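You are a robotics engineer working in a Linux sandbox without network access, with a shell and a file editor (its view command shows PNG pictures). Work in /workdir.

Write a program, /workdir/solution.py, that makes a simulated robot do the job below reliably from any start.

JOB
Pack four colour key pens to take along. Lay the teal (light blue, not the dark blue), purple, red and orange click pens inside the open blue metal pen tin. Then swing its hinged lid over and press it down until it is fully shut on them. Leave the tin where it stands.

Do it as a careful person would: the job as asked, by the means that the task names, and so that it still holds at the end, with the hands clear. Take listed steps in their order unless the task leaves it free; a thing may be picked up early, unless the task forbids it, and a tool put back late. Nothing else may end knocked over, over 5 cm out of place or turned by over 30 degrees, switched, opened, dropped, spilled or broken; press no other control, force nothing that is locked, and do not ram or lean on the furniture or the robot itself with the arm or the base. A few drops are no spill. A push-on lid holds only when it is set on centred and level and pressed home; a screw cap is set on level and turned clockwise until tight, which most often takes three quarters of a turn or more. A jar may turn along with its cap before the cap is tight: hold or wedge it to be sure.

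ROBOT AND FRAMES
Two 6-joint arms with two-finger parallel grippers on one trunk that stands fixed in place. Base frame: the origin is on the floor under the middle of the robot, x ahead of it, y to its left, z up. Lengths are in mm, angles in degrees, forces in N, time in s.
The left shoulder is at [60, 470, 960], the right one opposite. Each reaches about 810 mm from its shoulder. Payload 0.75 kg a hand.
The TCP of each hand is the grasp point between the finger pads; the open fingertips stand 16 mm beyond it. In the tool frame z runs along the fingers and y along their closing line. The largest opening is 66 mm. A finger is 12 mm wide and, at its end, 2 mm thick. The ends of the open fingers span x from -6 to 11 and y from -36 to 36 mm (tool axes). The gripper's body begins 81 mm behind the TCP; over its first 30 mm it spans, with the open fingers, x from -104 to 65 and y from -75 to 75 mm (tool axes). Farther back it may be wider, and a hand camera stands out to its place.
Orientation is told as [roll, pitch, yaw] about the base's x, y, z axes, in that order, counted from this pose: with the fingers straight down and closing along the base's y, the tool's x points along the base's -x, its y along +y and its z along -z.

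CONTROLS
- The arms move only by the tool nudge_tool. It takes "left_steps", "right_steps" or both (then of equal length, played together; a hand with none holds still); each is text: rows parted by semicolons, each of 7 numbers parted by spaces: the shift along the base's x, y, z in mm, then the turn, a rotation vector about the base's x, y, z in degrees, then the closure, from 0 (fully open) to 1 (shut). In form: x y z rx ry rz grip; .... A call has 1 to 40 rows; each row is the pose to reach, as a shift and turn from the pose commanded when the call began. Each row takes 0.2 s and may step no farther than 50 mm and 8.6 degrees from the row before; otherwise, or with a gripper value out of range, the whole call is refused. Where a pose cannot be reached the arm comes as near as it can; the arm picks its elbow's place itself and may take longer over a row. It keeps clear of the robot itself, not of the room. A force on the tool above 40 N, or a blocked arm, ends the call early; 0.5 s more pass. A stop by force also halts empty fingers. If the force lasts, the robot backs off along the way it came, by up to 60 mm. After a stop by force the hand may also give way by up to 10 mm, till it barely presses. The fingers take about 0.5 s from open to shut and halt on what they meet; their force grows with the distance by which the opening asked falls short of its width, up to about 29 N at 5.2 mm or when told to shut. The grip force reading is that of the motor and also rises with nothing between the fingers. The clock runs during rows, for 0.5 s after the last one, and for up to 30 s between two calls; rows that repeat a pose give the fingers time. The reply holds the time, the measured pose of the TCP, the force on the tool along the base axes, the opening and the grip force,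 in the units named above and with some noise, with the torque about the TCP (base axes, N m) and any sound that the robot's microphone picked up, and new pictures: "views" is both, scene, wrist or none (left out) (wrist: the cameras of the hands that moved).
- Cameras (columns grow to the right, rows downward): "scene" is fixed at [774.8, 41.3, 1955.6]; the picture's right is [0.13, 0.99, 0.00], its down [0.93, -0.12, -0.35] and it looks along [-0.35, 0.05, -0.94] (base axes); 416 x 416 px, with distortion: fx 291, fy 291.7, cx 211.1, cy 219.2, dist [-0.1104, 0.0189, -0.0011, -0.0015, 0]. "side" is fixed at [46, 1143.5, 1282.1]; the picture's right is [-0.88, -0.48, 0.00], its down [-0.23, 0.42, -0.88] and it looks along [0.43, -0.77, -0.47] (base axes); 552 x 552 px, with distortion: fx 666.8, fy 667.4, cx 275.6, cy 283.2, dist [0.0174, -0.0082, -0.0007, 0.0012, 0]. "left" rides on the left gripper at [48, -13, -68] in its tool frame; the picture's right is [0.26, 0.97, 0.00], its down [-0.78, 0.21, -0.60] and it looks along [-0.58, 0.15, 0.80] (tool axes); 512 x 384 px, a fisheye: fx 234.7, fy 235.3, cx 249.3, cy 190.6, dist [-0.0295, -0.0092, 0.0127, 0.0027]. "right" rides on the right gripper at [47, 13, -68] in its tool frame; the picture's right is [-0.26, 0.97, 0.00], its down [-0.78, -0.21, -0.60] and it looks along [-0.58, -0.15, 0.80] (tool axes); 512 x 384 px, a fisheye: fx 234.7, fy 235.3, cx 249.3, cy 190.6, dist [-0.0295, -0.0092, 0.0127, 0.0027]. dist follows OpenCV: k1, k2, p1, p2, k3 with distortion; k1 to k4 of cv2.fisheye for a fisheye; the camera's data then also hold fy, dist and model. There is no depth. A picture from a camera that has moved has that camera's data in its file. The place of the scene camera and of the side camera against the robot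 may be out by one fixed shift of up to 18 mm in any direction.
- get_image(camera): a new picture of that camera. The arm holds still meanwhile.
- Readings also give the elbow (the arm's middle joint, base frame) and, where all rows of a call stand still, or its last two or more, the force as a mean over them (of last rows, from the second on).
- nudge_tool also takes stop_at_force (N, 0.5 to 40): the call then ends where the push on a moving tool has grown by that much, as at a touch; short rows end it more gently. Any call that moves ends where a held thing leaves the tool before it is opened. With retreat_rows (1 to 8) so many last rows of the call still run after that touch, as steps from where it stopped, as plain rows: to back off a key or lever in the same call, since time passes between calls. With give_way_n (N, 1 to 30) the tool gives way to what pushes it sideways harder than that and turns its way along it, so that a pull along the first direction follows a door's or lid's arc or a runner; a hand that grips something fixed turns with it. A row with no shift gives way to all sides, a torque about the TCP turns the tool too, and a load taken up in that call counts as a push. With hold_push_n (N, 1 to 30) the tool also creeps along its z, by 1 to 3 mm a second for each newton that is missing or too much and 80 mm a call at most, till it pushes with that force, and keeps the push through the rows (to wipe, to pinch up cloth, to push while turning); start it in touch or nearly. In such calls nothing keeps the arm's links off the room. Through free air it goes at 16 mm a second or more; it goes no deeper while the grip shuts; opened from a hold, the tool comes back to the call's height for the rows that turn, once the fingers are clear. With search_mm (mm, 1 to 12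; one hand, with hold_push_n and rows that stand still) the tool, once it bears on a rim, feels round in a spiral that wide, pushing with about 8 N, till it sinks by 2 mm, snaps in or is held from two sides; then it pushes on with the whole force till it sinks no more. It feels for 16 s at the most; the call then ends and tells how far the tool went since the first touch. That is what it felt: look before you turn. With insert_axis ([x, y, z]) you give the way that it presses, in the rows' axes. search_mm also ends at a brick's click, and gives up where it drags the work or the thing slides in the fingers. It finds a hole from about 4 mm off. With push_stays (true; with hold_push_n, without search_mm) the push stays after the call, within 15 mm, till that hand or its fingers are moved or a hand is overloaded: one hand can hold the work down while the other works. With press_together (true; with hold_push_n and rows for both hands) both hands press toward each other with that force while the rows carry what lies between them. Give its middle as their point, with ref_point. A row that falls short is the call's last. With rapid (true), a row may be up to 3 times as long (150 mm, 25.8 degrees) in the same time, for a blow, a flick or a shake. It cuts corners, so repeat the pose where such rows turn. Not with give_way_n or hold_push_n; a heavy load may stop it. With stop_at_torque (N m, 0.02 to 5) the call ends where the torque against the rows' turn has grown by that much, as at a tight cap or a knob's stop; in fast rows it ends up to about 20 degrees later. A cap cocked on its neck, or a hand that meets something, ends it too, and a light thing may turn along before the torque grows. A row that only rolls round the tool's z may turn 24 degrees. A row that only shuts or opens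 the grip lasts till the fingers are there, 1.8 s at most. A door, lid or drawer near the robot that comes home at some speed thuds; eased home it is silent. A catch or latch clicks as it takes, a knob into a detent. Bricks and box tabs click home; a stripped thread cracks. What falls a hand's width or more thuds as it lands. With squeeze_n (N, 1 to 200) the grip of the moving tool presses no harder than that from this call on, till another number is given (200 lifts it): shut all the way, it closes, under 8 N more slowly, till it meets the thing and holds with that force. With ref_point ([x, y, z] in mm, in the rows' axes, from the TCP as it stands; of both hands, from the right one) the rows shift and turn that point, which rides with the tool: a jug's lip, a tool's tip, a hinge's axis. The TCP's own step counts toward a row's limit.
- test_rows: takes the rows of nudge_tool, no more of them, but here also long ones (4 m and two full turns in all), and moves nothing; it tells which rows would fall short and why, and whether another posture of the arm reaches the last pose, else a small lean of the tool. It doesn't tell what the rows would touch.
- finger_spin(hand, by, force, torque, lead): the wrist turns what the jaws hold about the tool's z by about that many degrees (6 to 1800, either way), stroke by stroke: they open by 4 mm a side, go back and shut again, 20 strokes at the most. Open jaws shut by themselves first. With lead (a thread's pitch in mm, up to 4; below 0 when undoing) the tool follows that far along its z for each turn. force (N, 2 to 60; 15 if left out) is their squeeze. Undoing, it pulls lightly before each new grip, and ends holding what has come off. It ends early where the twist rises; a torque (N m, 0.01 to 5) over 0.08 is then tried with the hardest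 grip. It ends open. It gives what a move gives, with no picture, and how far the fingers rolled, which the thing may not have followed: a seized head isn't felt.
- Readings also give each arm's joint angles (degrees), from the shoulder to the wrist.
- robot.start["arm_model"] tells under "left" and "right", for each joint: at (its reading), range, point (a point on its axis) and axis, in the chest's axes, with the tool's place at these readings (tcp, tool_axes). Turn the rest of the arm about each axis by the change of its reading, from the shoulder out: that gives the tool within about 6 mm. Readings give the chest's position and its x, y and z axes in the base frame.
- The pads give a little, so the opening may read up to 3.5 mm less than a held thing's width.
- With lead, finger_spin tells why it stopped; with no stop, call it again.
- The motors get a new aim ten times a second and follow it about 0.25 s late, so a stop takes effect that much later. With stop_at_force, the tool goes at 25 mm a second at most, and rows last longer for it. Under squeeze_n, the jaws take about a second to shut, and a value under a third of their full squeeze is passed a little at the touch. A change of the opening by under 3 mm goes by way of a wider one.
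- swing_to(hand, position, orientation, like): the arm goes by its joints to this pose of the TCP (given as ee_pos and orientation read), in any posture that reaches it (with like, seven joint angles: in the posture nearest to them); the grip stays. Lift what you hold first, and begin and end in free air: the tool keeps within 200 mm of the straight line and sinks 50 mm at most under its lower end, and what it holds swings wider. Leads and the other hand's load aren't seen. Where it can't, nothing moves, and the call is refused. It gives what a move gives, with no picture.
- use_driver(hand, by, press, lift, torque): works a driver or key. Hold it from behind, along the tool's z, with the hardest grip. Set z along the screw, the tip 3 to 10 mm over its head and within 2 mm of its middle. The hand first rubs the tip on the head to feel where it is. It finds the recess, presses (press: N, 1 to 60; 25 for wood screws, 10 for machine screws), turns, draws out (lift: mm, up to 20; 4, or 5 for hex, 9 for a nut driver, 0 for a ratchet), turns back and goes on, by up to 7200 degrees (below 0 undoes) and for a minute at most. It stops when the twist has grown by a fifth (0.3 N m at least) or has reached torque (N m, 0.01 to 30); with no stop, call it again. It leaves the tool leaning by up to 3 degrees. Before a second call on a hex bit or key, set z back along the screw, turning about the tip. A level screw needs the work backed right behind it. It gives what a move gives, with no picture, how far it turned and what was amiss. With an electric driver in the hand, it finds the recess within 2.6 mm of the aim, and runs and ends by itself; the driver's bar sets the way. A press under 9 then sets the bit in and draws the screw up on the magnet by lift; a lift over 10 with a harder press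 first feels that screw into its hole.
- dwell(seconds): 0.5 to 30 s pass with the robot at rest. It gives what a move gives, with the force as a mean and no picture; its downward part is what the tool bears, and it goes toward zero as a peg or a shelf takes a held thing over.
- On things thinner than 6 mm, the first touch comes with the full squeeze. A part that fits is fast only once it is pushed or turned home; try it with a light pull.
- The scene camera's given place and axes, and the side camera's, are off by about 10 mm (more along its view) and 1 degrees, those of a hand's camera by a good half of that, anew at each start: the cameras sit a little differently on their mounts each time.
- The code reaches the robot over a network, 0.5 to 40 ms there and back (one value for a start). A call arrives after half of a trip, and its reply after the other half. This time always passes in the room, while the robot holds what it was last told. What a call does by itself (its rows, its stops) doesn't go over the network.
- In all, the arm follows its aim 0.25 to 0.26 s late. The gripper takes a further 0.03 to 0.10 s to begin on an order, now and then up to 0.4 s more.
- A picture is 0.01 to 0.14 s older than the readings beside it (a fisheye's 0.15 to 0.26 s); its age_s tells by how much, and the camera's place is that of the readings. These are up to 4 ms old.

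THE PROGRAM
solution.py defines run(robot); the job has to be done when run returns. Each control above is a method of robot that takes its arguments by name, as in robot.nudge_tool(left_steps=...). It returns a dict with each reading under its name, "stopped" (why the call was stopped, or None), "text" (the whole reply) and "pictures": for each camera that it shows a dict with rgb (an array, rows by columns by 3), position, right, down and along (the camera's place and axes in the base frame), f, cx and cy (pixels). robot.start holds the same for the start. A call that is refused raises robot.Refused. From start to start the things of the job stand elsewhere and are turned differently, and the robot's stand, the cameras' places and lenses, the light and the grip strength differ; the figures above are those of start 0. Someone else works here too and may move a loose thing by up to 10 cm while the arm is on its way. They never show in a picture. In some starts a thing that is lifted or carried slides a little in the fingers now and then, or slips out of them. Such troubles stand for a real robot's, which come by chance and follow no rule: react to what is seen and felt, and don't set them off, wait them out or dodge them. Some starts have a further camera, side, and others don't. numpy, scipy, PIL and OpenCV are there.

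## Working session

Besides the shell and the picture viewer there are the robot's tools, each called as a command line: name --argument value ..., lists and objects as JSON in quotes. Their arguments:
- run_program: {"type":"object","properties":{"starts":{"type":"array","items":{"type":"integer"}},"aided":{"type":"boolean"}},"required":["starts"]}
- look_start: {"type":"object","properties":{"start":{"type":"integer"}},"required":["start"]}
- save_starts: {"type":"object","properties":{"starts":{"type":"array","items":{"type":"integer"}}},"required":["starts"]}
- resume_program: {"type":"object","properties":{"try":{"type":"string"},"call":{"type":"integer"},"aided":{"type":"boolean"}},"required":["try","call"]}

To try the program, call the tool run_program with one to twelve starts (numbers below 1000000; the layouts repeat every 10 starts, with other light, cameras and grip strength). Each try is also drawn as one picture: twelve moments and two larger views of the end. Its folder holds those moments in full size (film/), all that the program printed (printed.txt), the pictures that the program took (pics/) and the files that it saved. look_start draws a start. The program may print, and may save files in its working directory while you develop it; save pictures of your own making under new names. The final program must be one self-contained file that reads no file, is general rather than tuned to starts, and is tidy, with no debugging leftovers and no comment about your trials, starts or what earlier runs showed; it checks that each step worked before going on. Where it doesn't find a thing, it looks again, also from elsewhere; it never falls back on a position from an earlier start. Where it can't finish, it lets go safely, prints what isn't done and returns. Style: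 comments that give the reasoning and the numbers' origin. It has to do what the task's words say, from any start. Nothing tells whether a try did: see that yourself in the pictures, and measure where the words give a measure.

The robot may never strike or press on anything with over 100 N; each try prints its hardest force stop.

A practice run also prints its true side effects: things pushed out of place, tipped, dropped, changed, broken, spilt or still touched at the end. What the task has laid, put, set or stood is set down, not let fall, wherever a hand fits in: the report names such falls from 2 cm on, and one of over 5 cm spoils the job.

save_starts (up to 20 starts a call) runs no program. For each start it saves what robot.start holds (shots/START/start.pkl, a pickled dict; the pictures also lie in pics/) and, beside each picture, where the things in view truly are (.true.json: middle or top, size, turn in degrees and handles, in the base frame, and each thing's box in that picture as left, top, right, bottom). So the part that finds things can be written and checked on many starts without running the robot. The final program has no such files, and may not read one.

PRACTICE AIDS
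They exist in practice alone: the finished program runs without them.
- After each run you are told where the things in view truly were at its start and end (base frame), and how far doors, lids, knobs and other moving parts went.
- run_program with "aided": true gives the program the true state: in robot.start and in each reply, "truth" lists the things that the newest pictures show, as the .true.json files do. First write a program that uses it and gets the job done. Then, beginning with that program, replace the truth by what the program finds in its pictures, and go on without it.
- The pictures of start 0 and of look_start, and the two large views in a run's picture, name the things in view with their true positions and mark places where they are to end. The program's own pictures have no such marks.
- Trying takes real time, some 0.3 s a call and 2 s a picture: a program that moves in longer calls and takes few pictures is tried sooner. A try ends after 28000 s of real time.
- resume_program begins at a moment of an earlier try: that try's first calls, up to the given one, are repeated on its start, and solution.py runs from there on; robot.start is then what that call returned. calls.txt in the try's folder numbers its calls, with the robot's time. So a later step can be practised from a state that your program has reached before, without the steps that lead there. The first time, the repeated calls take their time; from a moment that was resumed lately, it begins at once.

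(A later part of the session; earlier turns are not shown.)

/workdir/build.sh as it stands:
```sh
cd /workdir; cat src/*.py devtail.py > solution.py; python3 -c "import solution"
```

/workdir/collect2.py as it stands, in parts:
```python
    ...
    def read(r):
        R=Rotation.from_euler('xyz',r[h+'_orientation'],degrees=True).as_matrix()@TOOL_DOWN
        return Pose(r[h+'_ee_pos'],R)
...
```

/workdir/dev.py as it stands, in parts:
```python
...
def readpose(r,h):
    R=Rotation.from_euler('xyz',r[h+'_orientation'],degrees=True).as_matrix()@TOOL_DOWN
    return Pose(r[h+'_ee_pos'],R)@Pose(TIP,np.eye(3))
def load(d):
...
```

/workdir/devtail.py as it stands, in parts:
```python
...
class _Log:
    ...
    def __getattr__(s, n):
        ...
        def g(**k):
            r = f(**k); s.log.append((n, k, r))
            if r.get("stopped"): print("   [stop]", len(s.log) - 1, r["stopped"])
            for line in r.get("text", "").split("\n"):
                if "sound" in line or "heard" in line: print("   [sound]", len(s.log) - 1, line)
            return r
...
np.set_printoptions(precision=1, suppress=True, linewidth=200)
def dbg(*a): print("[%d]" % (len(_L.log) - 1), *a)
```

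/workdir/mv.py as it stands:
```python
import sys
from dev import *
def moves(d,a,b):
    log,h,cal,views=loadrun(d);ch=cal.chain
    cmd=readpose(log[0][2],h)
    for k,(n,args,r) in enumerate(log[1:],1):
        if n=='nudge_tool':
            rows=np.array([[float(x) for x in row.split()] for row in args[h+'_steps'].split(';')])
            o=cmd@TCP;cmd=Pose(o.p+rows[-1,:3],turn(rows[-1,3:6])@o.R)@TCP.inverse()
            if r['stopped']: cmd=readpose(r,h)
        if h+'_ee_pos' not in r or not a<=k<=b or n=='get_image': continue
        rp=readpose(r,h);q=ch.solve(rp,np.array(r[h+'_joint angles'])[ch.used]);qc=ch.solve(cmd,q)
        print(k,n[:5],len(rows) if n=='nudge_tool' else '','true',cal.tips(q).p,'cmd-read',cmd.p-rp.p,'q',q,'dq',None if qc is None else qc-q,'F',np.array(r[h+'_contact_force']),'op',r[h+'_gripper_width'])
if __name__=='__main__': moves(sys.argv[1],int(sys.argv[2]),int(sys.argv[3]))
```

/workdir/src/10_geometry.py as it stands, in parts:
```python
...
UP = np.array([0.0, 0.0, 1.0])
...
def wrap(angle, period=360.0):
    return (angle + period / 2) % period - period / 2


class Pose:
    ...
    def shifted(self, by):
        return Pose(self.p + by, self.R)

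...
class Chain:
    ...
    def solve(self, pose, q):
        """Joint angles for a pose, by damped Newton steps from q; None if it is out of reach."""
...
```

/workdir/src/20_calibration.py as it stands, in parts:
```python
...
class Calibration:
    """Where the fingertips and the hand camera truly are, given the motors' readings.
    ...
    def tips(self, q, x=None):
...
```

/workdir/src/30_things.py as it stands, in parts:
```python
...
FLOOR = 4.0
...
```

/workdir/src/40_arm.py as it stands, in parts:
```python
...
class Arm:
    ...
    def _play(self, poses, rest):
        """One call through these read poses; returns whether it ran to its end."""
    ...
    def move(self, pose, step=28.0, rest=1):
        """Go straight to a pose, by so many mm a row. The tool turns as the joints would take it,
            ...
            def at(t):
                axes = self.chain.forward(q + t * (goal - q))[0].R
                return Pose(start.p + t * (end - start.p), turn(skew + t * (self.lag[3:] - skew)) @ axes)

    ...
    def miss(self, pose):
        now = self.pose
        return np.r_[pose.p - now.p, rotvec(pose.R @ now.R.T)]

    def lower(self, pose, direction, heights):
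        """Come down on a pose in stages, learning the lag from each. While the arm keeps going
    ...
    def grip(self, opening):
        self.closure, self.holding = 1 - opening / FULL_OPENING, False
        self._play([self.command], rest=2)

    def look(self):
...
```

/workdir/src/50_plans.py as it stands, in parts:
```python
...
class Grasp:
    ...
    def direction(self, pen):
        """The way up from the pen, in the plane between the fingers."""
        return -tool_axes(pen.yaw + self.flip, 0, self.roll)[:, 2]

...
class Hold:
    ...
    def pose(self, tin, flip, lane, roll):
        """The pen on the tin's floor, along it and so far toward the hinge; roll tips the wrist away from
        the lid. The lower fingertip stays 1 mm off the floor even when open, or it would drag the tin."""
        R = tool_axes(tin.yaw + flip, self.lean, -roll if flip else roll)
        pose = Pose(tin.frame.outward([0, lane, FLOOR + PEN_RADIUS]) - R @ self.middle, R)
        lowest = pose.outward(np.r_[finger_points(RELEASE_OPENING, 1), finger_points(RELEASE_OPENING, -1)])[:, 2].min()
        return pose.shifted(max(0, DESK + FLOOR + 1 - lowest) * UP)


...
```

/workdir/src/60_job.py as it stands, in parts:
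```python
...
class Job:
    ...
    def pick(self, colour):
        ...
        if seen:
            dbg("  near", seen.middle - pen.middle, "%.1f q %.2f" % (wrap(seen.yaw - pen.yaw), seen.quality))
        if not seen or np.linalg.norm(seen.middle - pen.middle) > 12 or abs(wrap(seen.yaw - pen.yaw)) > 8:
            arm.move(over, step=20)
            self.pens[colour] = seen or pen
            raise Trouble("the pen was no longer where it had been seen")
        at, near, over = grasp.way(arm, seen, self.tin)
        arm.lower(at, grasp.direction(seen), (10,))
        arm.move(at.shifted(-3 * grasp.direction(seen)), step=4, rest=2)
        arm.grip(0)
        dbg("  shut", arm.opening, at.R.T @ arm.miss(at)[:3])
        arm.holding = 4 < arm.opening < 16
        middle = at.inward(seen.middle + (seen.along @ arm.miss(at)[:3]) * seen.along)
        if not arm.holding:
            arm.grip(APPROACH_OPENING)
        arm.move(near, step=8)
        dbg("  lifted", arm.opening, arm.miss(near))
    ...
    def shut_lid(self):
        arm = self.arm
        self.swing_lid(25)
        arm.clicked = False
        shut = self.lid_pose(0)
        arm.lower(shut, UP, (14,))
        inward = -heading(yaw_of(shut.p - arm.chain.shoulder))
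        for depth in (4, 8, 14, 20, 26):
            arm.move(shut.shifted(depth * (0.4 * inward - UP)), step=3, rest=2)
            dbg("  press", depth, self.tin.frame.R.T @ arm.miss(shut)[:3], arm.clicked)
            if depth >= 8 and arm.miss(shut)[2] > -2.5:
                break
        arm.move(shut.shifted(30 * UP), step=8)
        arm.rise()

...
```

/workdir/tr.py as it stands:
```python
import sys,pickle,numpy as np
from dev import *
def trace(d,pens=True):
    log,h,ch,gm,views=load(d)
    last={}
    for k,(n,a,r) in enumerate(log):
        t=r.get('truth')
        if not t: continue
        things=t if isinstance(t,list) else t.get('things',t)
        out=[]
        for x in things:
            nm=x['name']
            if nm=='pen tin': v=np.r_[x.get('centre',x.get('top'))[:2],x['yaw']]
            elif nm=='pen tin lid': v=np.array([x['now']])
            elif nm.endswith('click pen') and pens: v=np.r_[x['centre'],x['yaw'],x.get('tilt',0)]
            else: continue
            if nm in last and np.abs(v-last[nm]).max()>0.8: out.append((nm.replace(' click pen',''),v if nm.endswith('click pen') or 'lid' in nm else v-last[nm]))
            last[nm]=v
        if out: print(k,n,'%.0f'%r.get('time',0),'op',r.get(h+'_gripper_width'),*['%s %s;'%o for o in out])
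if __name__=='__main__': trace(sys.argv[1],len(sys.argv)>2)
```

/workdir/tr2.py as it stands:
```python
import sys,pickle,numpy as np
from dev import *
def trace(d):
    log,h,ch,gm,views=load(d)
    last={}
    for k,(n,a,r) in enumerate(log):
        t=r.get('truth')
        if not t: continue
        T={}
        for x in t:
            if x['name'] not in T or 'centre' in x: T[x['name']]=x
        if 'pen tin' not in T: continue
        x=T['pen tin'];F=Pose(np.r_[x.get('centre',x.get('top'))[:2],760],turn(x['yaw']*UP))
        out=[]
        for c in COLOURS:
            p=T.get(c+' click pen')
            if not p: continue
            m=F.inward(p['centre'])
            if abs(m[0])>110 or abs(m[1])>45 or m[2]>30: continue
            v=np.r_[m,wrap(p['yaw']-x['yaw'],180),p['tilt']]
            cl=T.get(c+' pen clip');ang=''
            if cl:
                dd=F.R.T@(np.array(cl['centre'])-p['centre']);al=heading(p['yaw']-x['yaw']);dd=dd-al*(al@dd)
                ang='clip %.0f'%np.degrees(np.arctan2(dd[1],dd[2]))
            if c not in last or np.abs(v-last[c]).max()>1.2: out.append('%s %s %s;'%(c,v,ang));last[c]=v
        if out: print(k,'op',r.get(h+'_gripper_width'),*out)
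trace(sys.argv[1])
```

```bash
cd /workdir; for s in 21 22 27; do echo == $s; python tr.py runs/009_start$s | grep -v "lid \[[0-9]*\.[0-9]*\];$" ; done; python tr2.py runs/009_start22; python mv.py runs/009_start27 88 113
```

```text
== 21
77 nudge_tool 139 op 13.5 pen tin [2. 3. 0.];
106 nudge_tool 185 op 13.9 pen tin [2. 2. 0.];
135 nudge_tool 230 op 13.5 pen tin [ 5.  7. -1.];
152 nudge_tool 261 op 36.1 pen tin [3. 0. 0.]; pen tin lid [-0.];
153 nudge_tool 262 op 36.7 pen tin [2. 0. 0.];
154 nudge_tool 264 op 35.8 pen tin [2. 0. 0.];
== 22
48 nudge_tool 93 op 14.0 pen tin [ 1. -2.  1.];
77 nudge_tool 140 op 13.9 pen tin [ 1. -3. -1.];
106 nudge_tool 188 op 13.6 pen tin [ 2. -2.  0.];
135 nudge_tool 235 op 13.9 pen tin [ 2. -3.  0.];
152 nudge_tool 266 op 35.8 pen tin [ 3. -2.  0.]; pen tin lid [-0.];
153 nudge_tool 267 op 36.3 pen tin [2. 0. 0.];
154 nudge_tool 269 op 35.6 pen tin [ 2. -1.  0.];
== 27
48 nudge_tool 92 op 13.8 pen tin [1. 0. 0.];
125 nudge_tool 220 op 13.9 pen tin [3. 4. 0.];
157 nudge_tool 277 op 14.1 pen tin [6. 5. 0.];
174 nudge_tool 306 op 36.3 pen tin [3. 0. 0.]; pen tin lid [-0.];
175 nudge_tool 307 op 36.5 pen tin [1. 0. 0.];
45 op 8.9 teal [ -3.8 -14.7  23.    0.    1. ] clip 0;
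46 op 8.9 teal [ -3.8 -14.7  15.    0.    1. ] clip 3;
47 op 8.9 teal [ -3.8 -14.7  10.    0.    1. ] clip 3;
48 op 14.0 teal [ -4.5 -13.3   9.   -1.   19. ] clip -24;
49 op 13.8 teal [ -4.  -22.2   9.   -1.  113. ] clip -113;
74 op 8.7 purple [ 0.4 -6.7 21.  -2.  11. ] clip 173;
75 op 8.8 purple [ 1.3 -7.1 14.  -1.   4. ] clip -0;
76 op 8.8 purple [ 0.9 -8.   9.  -1.   3. ] clip -3;
77 op 13.9 teal [ -4.2 -26.4   9.    3.   90. ] clip -90; purple [ 1.8 -6.1  9.   2.  30. ] clip -33;
103 op 8.9 red [-6.1  8.9 24.   0.  19. ] clip -15;
104 op 8.9 red [-7.2 11.5 16.   1.  19. ] clip -23;
105 op 8.9 red [-7.2 11.5 11.   1.  19. ] clip -16;
106 op 13.6 teal [ -4.2 -26.4   9.    2.  103. ] clip -104; purple [  1.1 -13.4   9.    2.  113. ] clip -115; red [-7.4 19.2  9.   1.  60. ] clip 58;
132 op 8.8 orange [ 1.1  2.8 22.   0.   7. ] clip -0;
133 op 8.8 orange [ 2.1  2.4 16.   0.   7. ] clip -0;
134 op 8.8 orange [ 1.1  2.8 12.   0.   7. ] clip -15;
135 op 13.9 teal [ -3.6 -27.7   9.    2.   91. ] clip -90; purple [  0.7 -14.3   9.    0.  113. ] clip -111; red [-7.9 25.8  9.  -1.  60. ] clip 59; orange [ 1.1  8.2  9.   0.  60. ] clip 61;
145 op 35.6 red [-8.8 26.2  9.  -1.  64. ] clip 67; orange [  1.2  13.6   9.    0.  113. ] clip 113;
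152 op 35.8 teal [ -3.2 -26.7   9.    2.   99. ] clip -98; red [-7.5 26.8  9.  -1.  65. ] clip 65;
88 nudge 2 true [287.5 658.7 909.8] cmd-read [1.2 2.2 2.3] q [-40.   -6.5 124.    2.   63.  -65.8] dq [ 0.4 -0.7  0.3 -0.8 -1.   0.8] F [12.   8.5 -0.9] op 29.7
89 nudge 8 true [288.  659.2 825.1] cmd-read [-1.3  0.3 -5.8] q [-40.2   4.8 130.3   2.7  46.3 -66.4] dq [ 0.6  0.8  0.4 -1.5 -1.1  1.5] F [1.3 1.  7.3] op 29.7
90 nudge 7 true [284.3 658.1 785. ] cmd-read [-1.2  0.8 -5.8] q [-39.9  11.2 132.4   1.4  38.3 -65. ] dq [ 0.5  1.1  0.1 -1.7 -0.9  1.9] F [2.3 1.9 6.4] op 29.7
91 dwell  true [284.1 657.9 784.8] cmd-read [-1.   1.  -5.6] q [-39.9  11.3 132.4   1.5  38.3 -65.1] dq [ 0.5  1.1  0.1 -1.7 -1.   2.1] F [0.8 2.1 5.7] op 29.7
93 nudge 6 true [284.8 658.4 769. ] cmd-read [-0.5  0.8 -4.9] q [-39.9  14.3 132.5   1.4  35.4 -64.6] dq [ 0.6  0.9 -0.  -1.8 -0.9  2.4] F [1.  0.  6.8] op 29.7
94 nudge 6 true [286.  659.7 759.5] cmd-read [-1.  -0.5 -7.4] q [-39.9  16.1 132.5   1.3  33.1 -64. ] dq [ 0.7  1.4  0.  -1.9 -1.1  2.3] F [-2.  -1.8 20.8] op 30.7
95 nudge 3 true [284.4 658.4 760. ] cmd-read [0. 0. 0.] q [-39.8  15.8 132.9   1.   33.1 -63.8] dq [0. 0. 0. 0. 0. 0.] F [-5.7 -3.4  1.3] op 20.1
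96 nudge 3 true [284.2 658.  760. ] cmd-read [ 0.2  0.4 -0.1] q [-39.8  15.8 133.    1.2  33.1 -64.1] dq [ 0.1  0.  -0.1 -0.2 -0.   0.4] F [3.  1.6 0.7] op 30.4
97 nudge 5 true [287.7 659.3 785.6] cmd-read [3.3 4.5 7.5] q [-39.3  11.1 132.5   0.5  37.3 -62.5] dq [ 0.1 -1.2 -0.4 -0.8  0.3  0.5] F [  0.3   0.7 -10.7] op 30.4
98 nudge 7 true [286.  659.  900.3] cmd-read [1.2 1.7 7.7] q [-39.2  -5.4 124.8   0.4  61.6 -62.6] dq [ 0.  -1.4 -0.2 -0.2  0.1 -0.2] F [  1.1   0.  -10.2] op 30.4
99 nudge 14 true [515.7 536.8 913. ] cmd-read [-0.1 -2.1  2.1] q [ -5.9  26.8  77.4  -3.8  82.6 -44.6] dq [ 0.3 -0.1 -0.2  0.   0.4  0.2] F [-17.5  -1.1  -2.8] op 66.0
100 dwell  true [515.9 536.8 913.1] cmd-read [-0.3 -2.1  2. ] q [ -5.9  26.8  77.3  -3.8  82.7 -44.6] dq [ 0.2 -0.1 -0.2  0.   0.4  0.2] F [-16.5  -0.6  -2.9] op 66.0
102 nudge 14 true [300.7 668.4 903.4] cmd-read [-5.1  1.   5. ] q [-35.2  -0.9 119.2  -5.4  65.6 -56.5] dq [-0.6 -1.8  1.  -0.2 -0.3 -0.5] F [11.7  7.9 -0.6] op 66.0
103 dwell  true [300.6 668.3 903.4] cmd-read [-5.   1.1  5. ] q [-35.2  -0.9 119.2  -5.4  65.6 -56.4] dq [-0.6 -1.8  1.  -0.2 -0.3 -0.6] F [10.9  7.3 -1.3] op 66.0
105 nudge 2 true [289.9 659.5 903.3] cmd-read [-5.   0.5  4.7] q [-38.6  -5.5 124.3   0.2  61.6 -61.3] dq [-0.7 -1.6  0.7  0.1  0.1 -0.8] F [9.6 7.4 0. ] op 29.8
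106 nudge 8 true [287.1 659.1 818.2] cmd-read [-4.2 -0.8 -3. ] q [-39.2   5.8 130.8   0.4  44.9 -62. ] dq [-0.1  0.2  0.5 -0.5 -0.2  0.3] F [1.7 0.5 7.2] op 29.8
107 nudge 7 true [283.1 657.6 785.5] cmd-read [-4.1 -0.8 -3.6] q [-39.6  11.  132.5   0.6  38.5 -62.5] dq [-0.5  0.4  0.5  0.1 -0.4 -0.6] F [1.4 0.8 5.9] op 29.8
108 dwell  true [282.9 657.5 785.4] cmd-read [-3.9 -0.7 -3.5] q [-39.6  11.  132.6   0.6  38.4 -62.5] dq [-0.4  0.4  0.4  0.1 -0.3 -0.6] F [ 0.8 -0.6  6.7] op 29.8
110 nudge 6 true [283.7 657.6 769.3] cmd-read [-4.  -1.2 -3. ] q [-39.8  14.1 132.8   1.2  35.2 -63.3] dq [-0.4  0.3  0.5  0.2 -0.4 -0.4] F [1.3 1.2 6. ] op 29.8
111 nudge 6 true [283.  658.  759.4] cmd-read [-3.1 -2.  -5.4] q [-40.3  15.8 133.2   2.1  32.9 -64. ] dq [ 0.1  0.9  0.4 -0.6 -0.7  0.5] F [-0.3  0.8 17.5] op 29.2
112 nudge 3 true [282.9 657.6 759.2] cmd-read [-3.1 -1.6 -5.2] q [-40.2  15.8 133.3   2.1  32.7 -63.7] dq [ 0.1  0.9  0.2 -0.5 -0.5  0.3] F [-0.7 -0.4 19.9] op 8.8
113 nudge 6 true [281.7 656.9 786.1] cmd-read [4.  3.9 8.5] q [-40.1  10.4 133.4   1.7  37.6 -63.2] dq [-0.  -1.5 -0.3 -0.1  0.4 -0.2] F [  0.1   0.8 -11.1] op 8.8
```

```bash
cd /workdir && python - <<'EOF'
def sub(f,a,b):
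    s=open(f).read(); assert s.count(a)==1,(f,a,s.count(a)); open(f,'w').write(s.replace(a,b))
sub('devtail.py','''def dbg(*a): print("[%d]" % (len(_L.log) - 1), *a)''','''def dbg(*a):
    with open("dbg.txt", "a") as f: _print("[%d]" % (len(_L.log) - 1), *a, file=f)
_print = print
def print(*a): dbg("PRINT", *a); _print(*a)''')
sub('devtail.py','''print("   [stop]", len(s.log) - 1, r["stopped"])''','''print("   [stop]", len(s.log) - 1, r["stopped"][:90])''')
sub('devtail.py','''print("   [sound]"''','''dbg("   [sound]"''')
sub('src/50_plans.py','stays 1 mm off','stays 3 mm off')
sub('src/50_plans.py','DESK + FLOOR + 1 - lowest','DESK + FLOOR + 3 - lowest')
sub('src/60_job.py','arm.move(at.shifted(-3 * grasp.direction(seen)), step=4, rest=2)','arm.move(at.shifted(-1 * grasp.direction(seen)), step=4, rest=2)')
sub('src/40_arm.py','''        self._play([self.command], rest=2)
''','''        # A stop by force halts the fingers too, but it also takes the load off them.
        if not self._play([self.command], rest=2):
            self._play([self.command], rest=2)
''')
sub('src/60_job.py','''        arm.lower(shut, UP, (14,))''','''        arm.lower(shut, UP, (18, 10))''')
sub('src/60_job.py','for depth in (4, 8, 14, 20, 26):','for depth in (1, 4, 8, 14, 20):')
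sub('src/60_job.py','if depth >= 8 and arm.miss(shut)[2] > -2.5:','if (arm.clicked or depth >= 8) and arm.miss(shut)[2] > -2.5:')
EOF
cat > sm.py <<'EOF'
"""one line per try: what truly happened"""
import sys
from dev import *
def things(r):
    T={}
    for x in r.get('truth') or []:
        if x['name'] not in T or 'centre' in x: T[x['name']]=x
    return T
def events(d,verbose=False):
    log,h,ch,gm,views=load(d);last={};ev=[];tin0=None;hold=None
    cal=Calibration(ch,gm)
    if os.path.exists(d+'/cal.pkl'): cal.x=pickle.load(open(d+'/cal.pkl','rb'))
    for k,(n,a,r) in enumerate(log):
        T=things(r)
        if h+'_ee_pos' in r:
            op=r[h+'_gripper_width'];rp=readpose(r,h);q=ch.solve(rp,np.array(r[h+'_joint angles'])[ch.used]);tp=cal.tips(q) if q is not None else rp
        for nm,x in T.items():
            if nm=='pen tin': v=np.r_[x.get('centre',x.get('top'))[:2],0,x['yaw']]
            elif nm.endswith('click pen'): v=np.r_[x['centre'],x['yaw']]
            else: continue
            if nm in last:
                dv=v-last[nm];dv[3]=wrap(dv[3])
                if nm=='pen tin' and np.abs(dv).max()>1.5: ev.append('%d tin%s'%(k,dv[[0,1,3]].astype(int)))
                if nm!='pen tin' and v[2]<767 and np.linalg.norm(dv[:3])>12 and np.linalg.norm(v[:3]-tp.p)>30 or (nm!='pen tin' and dv[2]<-25 and v[2]<790 and np.linalg.norm(v[:3]-tp.p)>60): ev.append('%d **%s %s'%(k,nm[:-10],dv))
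            last[nm]=v
    return ev
if __name__=='__main__':
    for d in sorted(glob.glob('runs/%s_*'%sys.argv[1])):
        if not os.path.exists(d+'/log.pkl'): continue
        txt=open(d+'/dbg.txt').read().split('\n') if os.path.exists(d+'/dbg.txt') else []
        rooms=[l.split('lane ')[1].split()[0]+'/'+l.split('room ')[1].split()[0] for l in txt if ' down 5' in l]
        print(d[5:],' '.join(rooms),'|',' '.join(events(d)))
EOF
sh build.sh; python sm.py 009
```

```text
009_start21  | 77 tin[2 3 0] 106 tin[2 2 0] 135 tin[ 5  7 -1] 152 tin[3 0 0] 153 tin[2 0 0] 154 tin[2 0 0]
009_start22  | 48 tin[ 1 -2  1] 77 tin[ 1 -3 -1] 106 tin[ 2 -2  0] 135 tin[ 2 -3  0] 152 tin[ 3 -2  0] 153 tin[2 0 0] 154 tin[ 2 -1  0]
009_start24  | 78 tin[4 2 1] 154 tin[2 0 0] 155 tin[2 0 0]
009_start26  | 109 tin[ 2  2 -1] 140 tin[0 2 0]
009_start27  | 125 tin[3 4 0] 157 tin[6 5 0] 174 tin[3 0 0]
009_start28  | 78 tin[-3  3  1] 108 tin[ 3 -2 -1]
```

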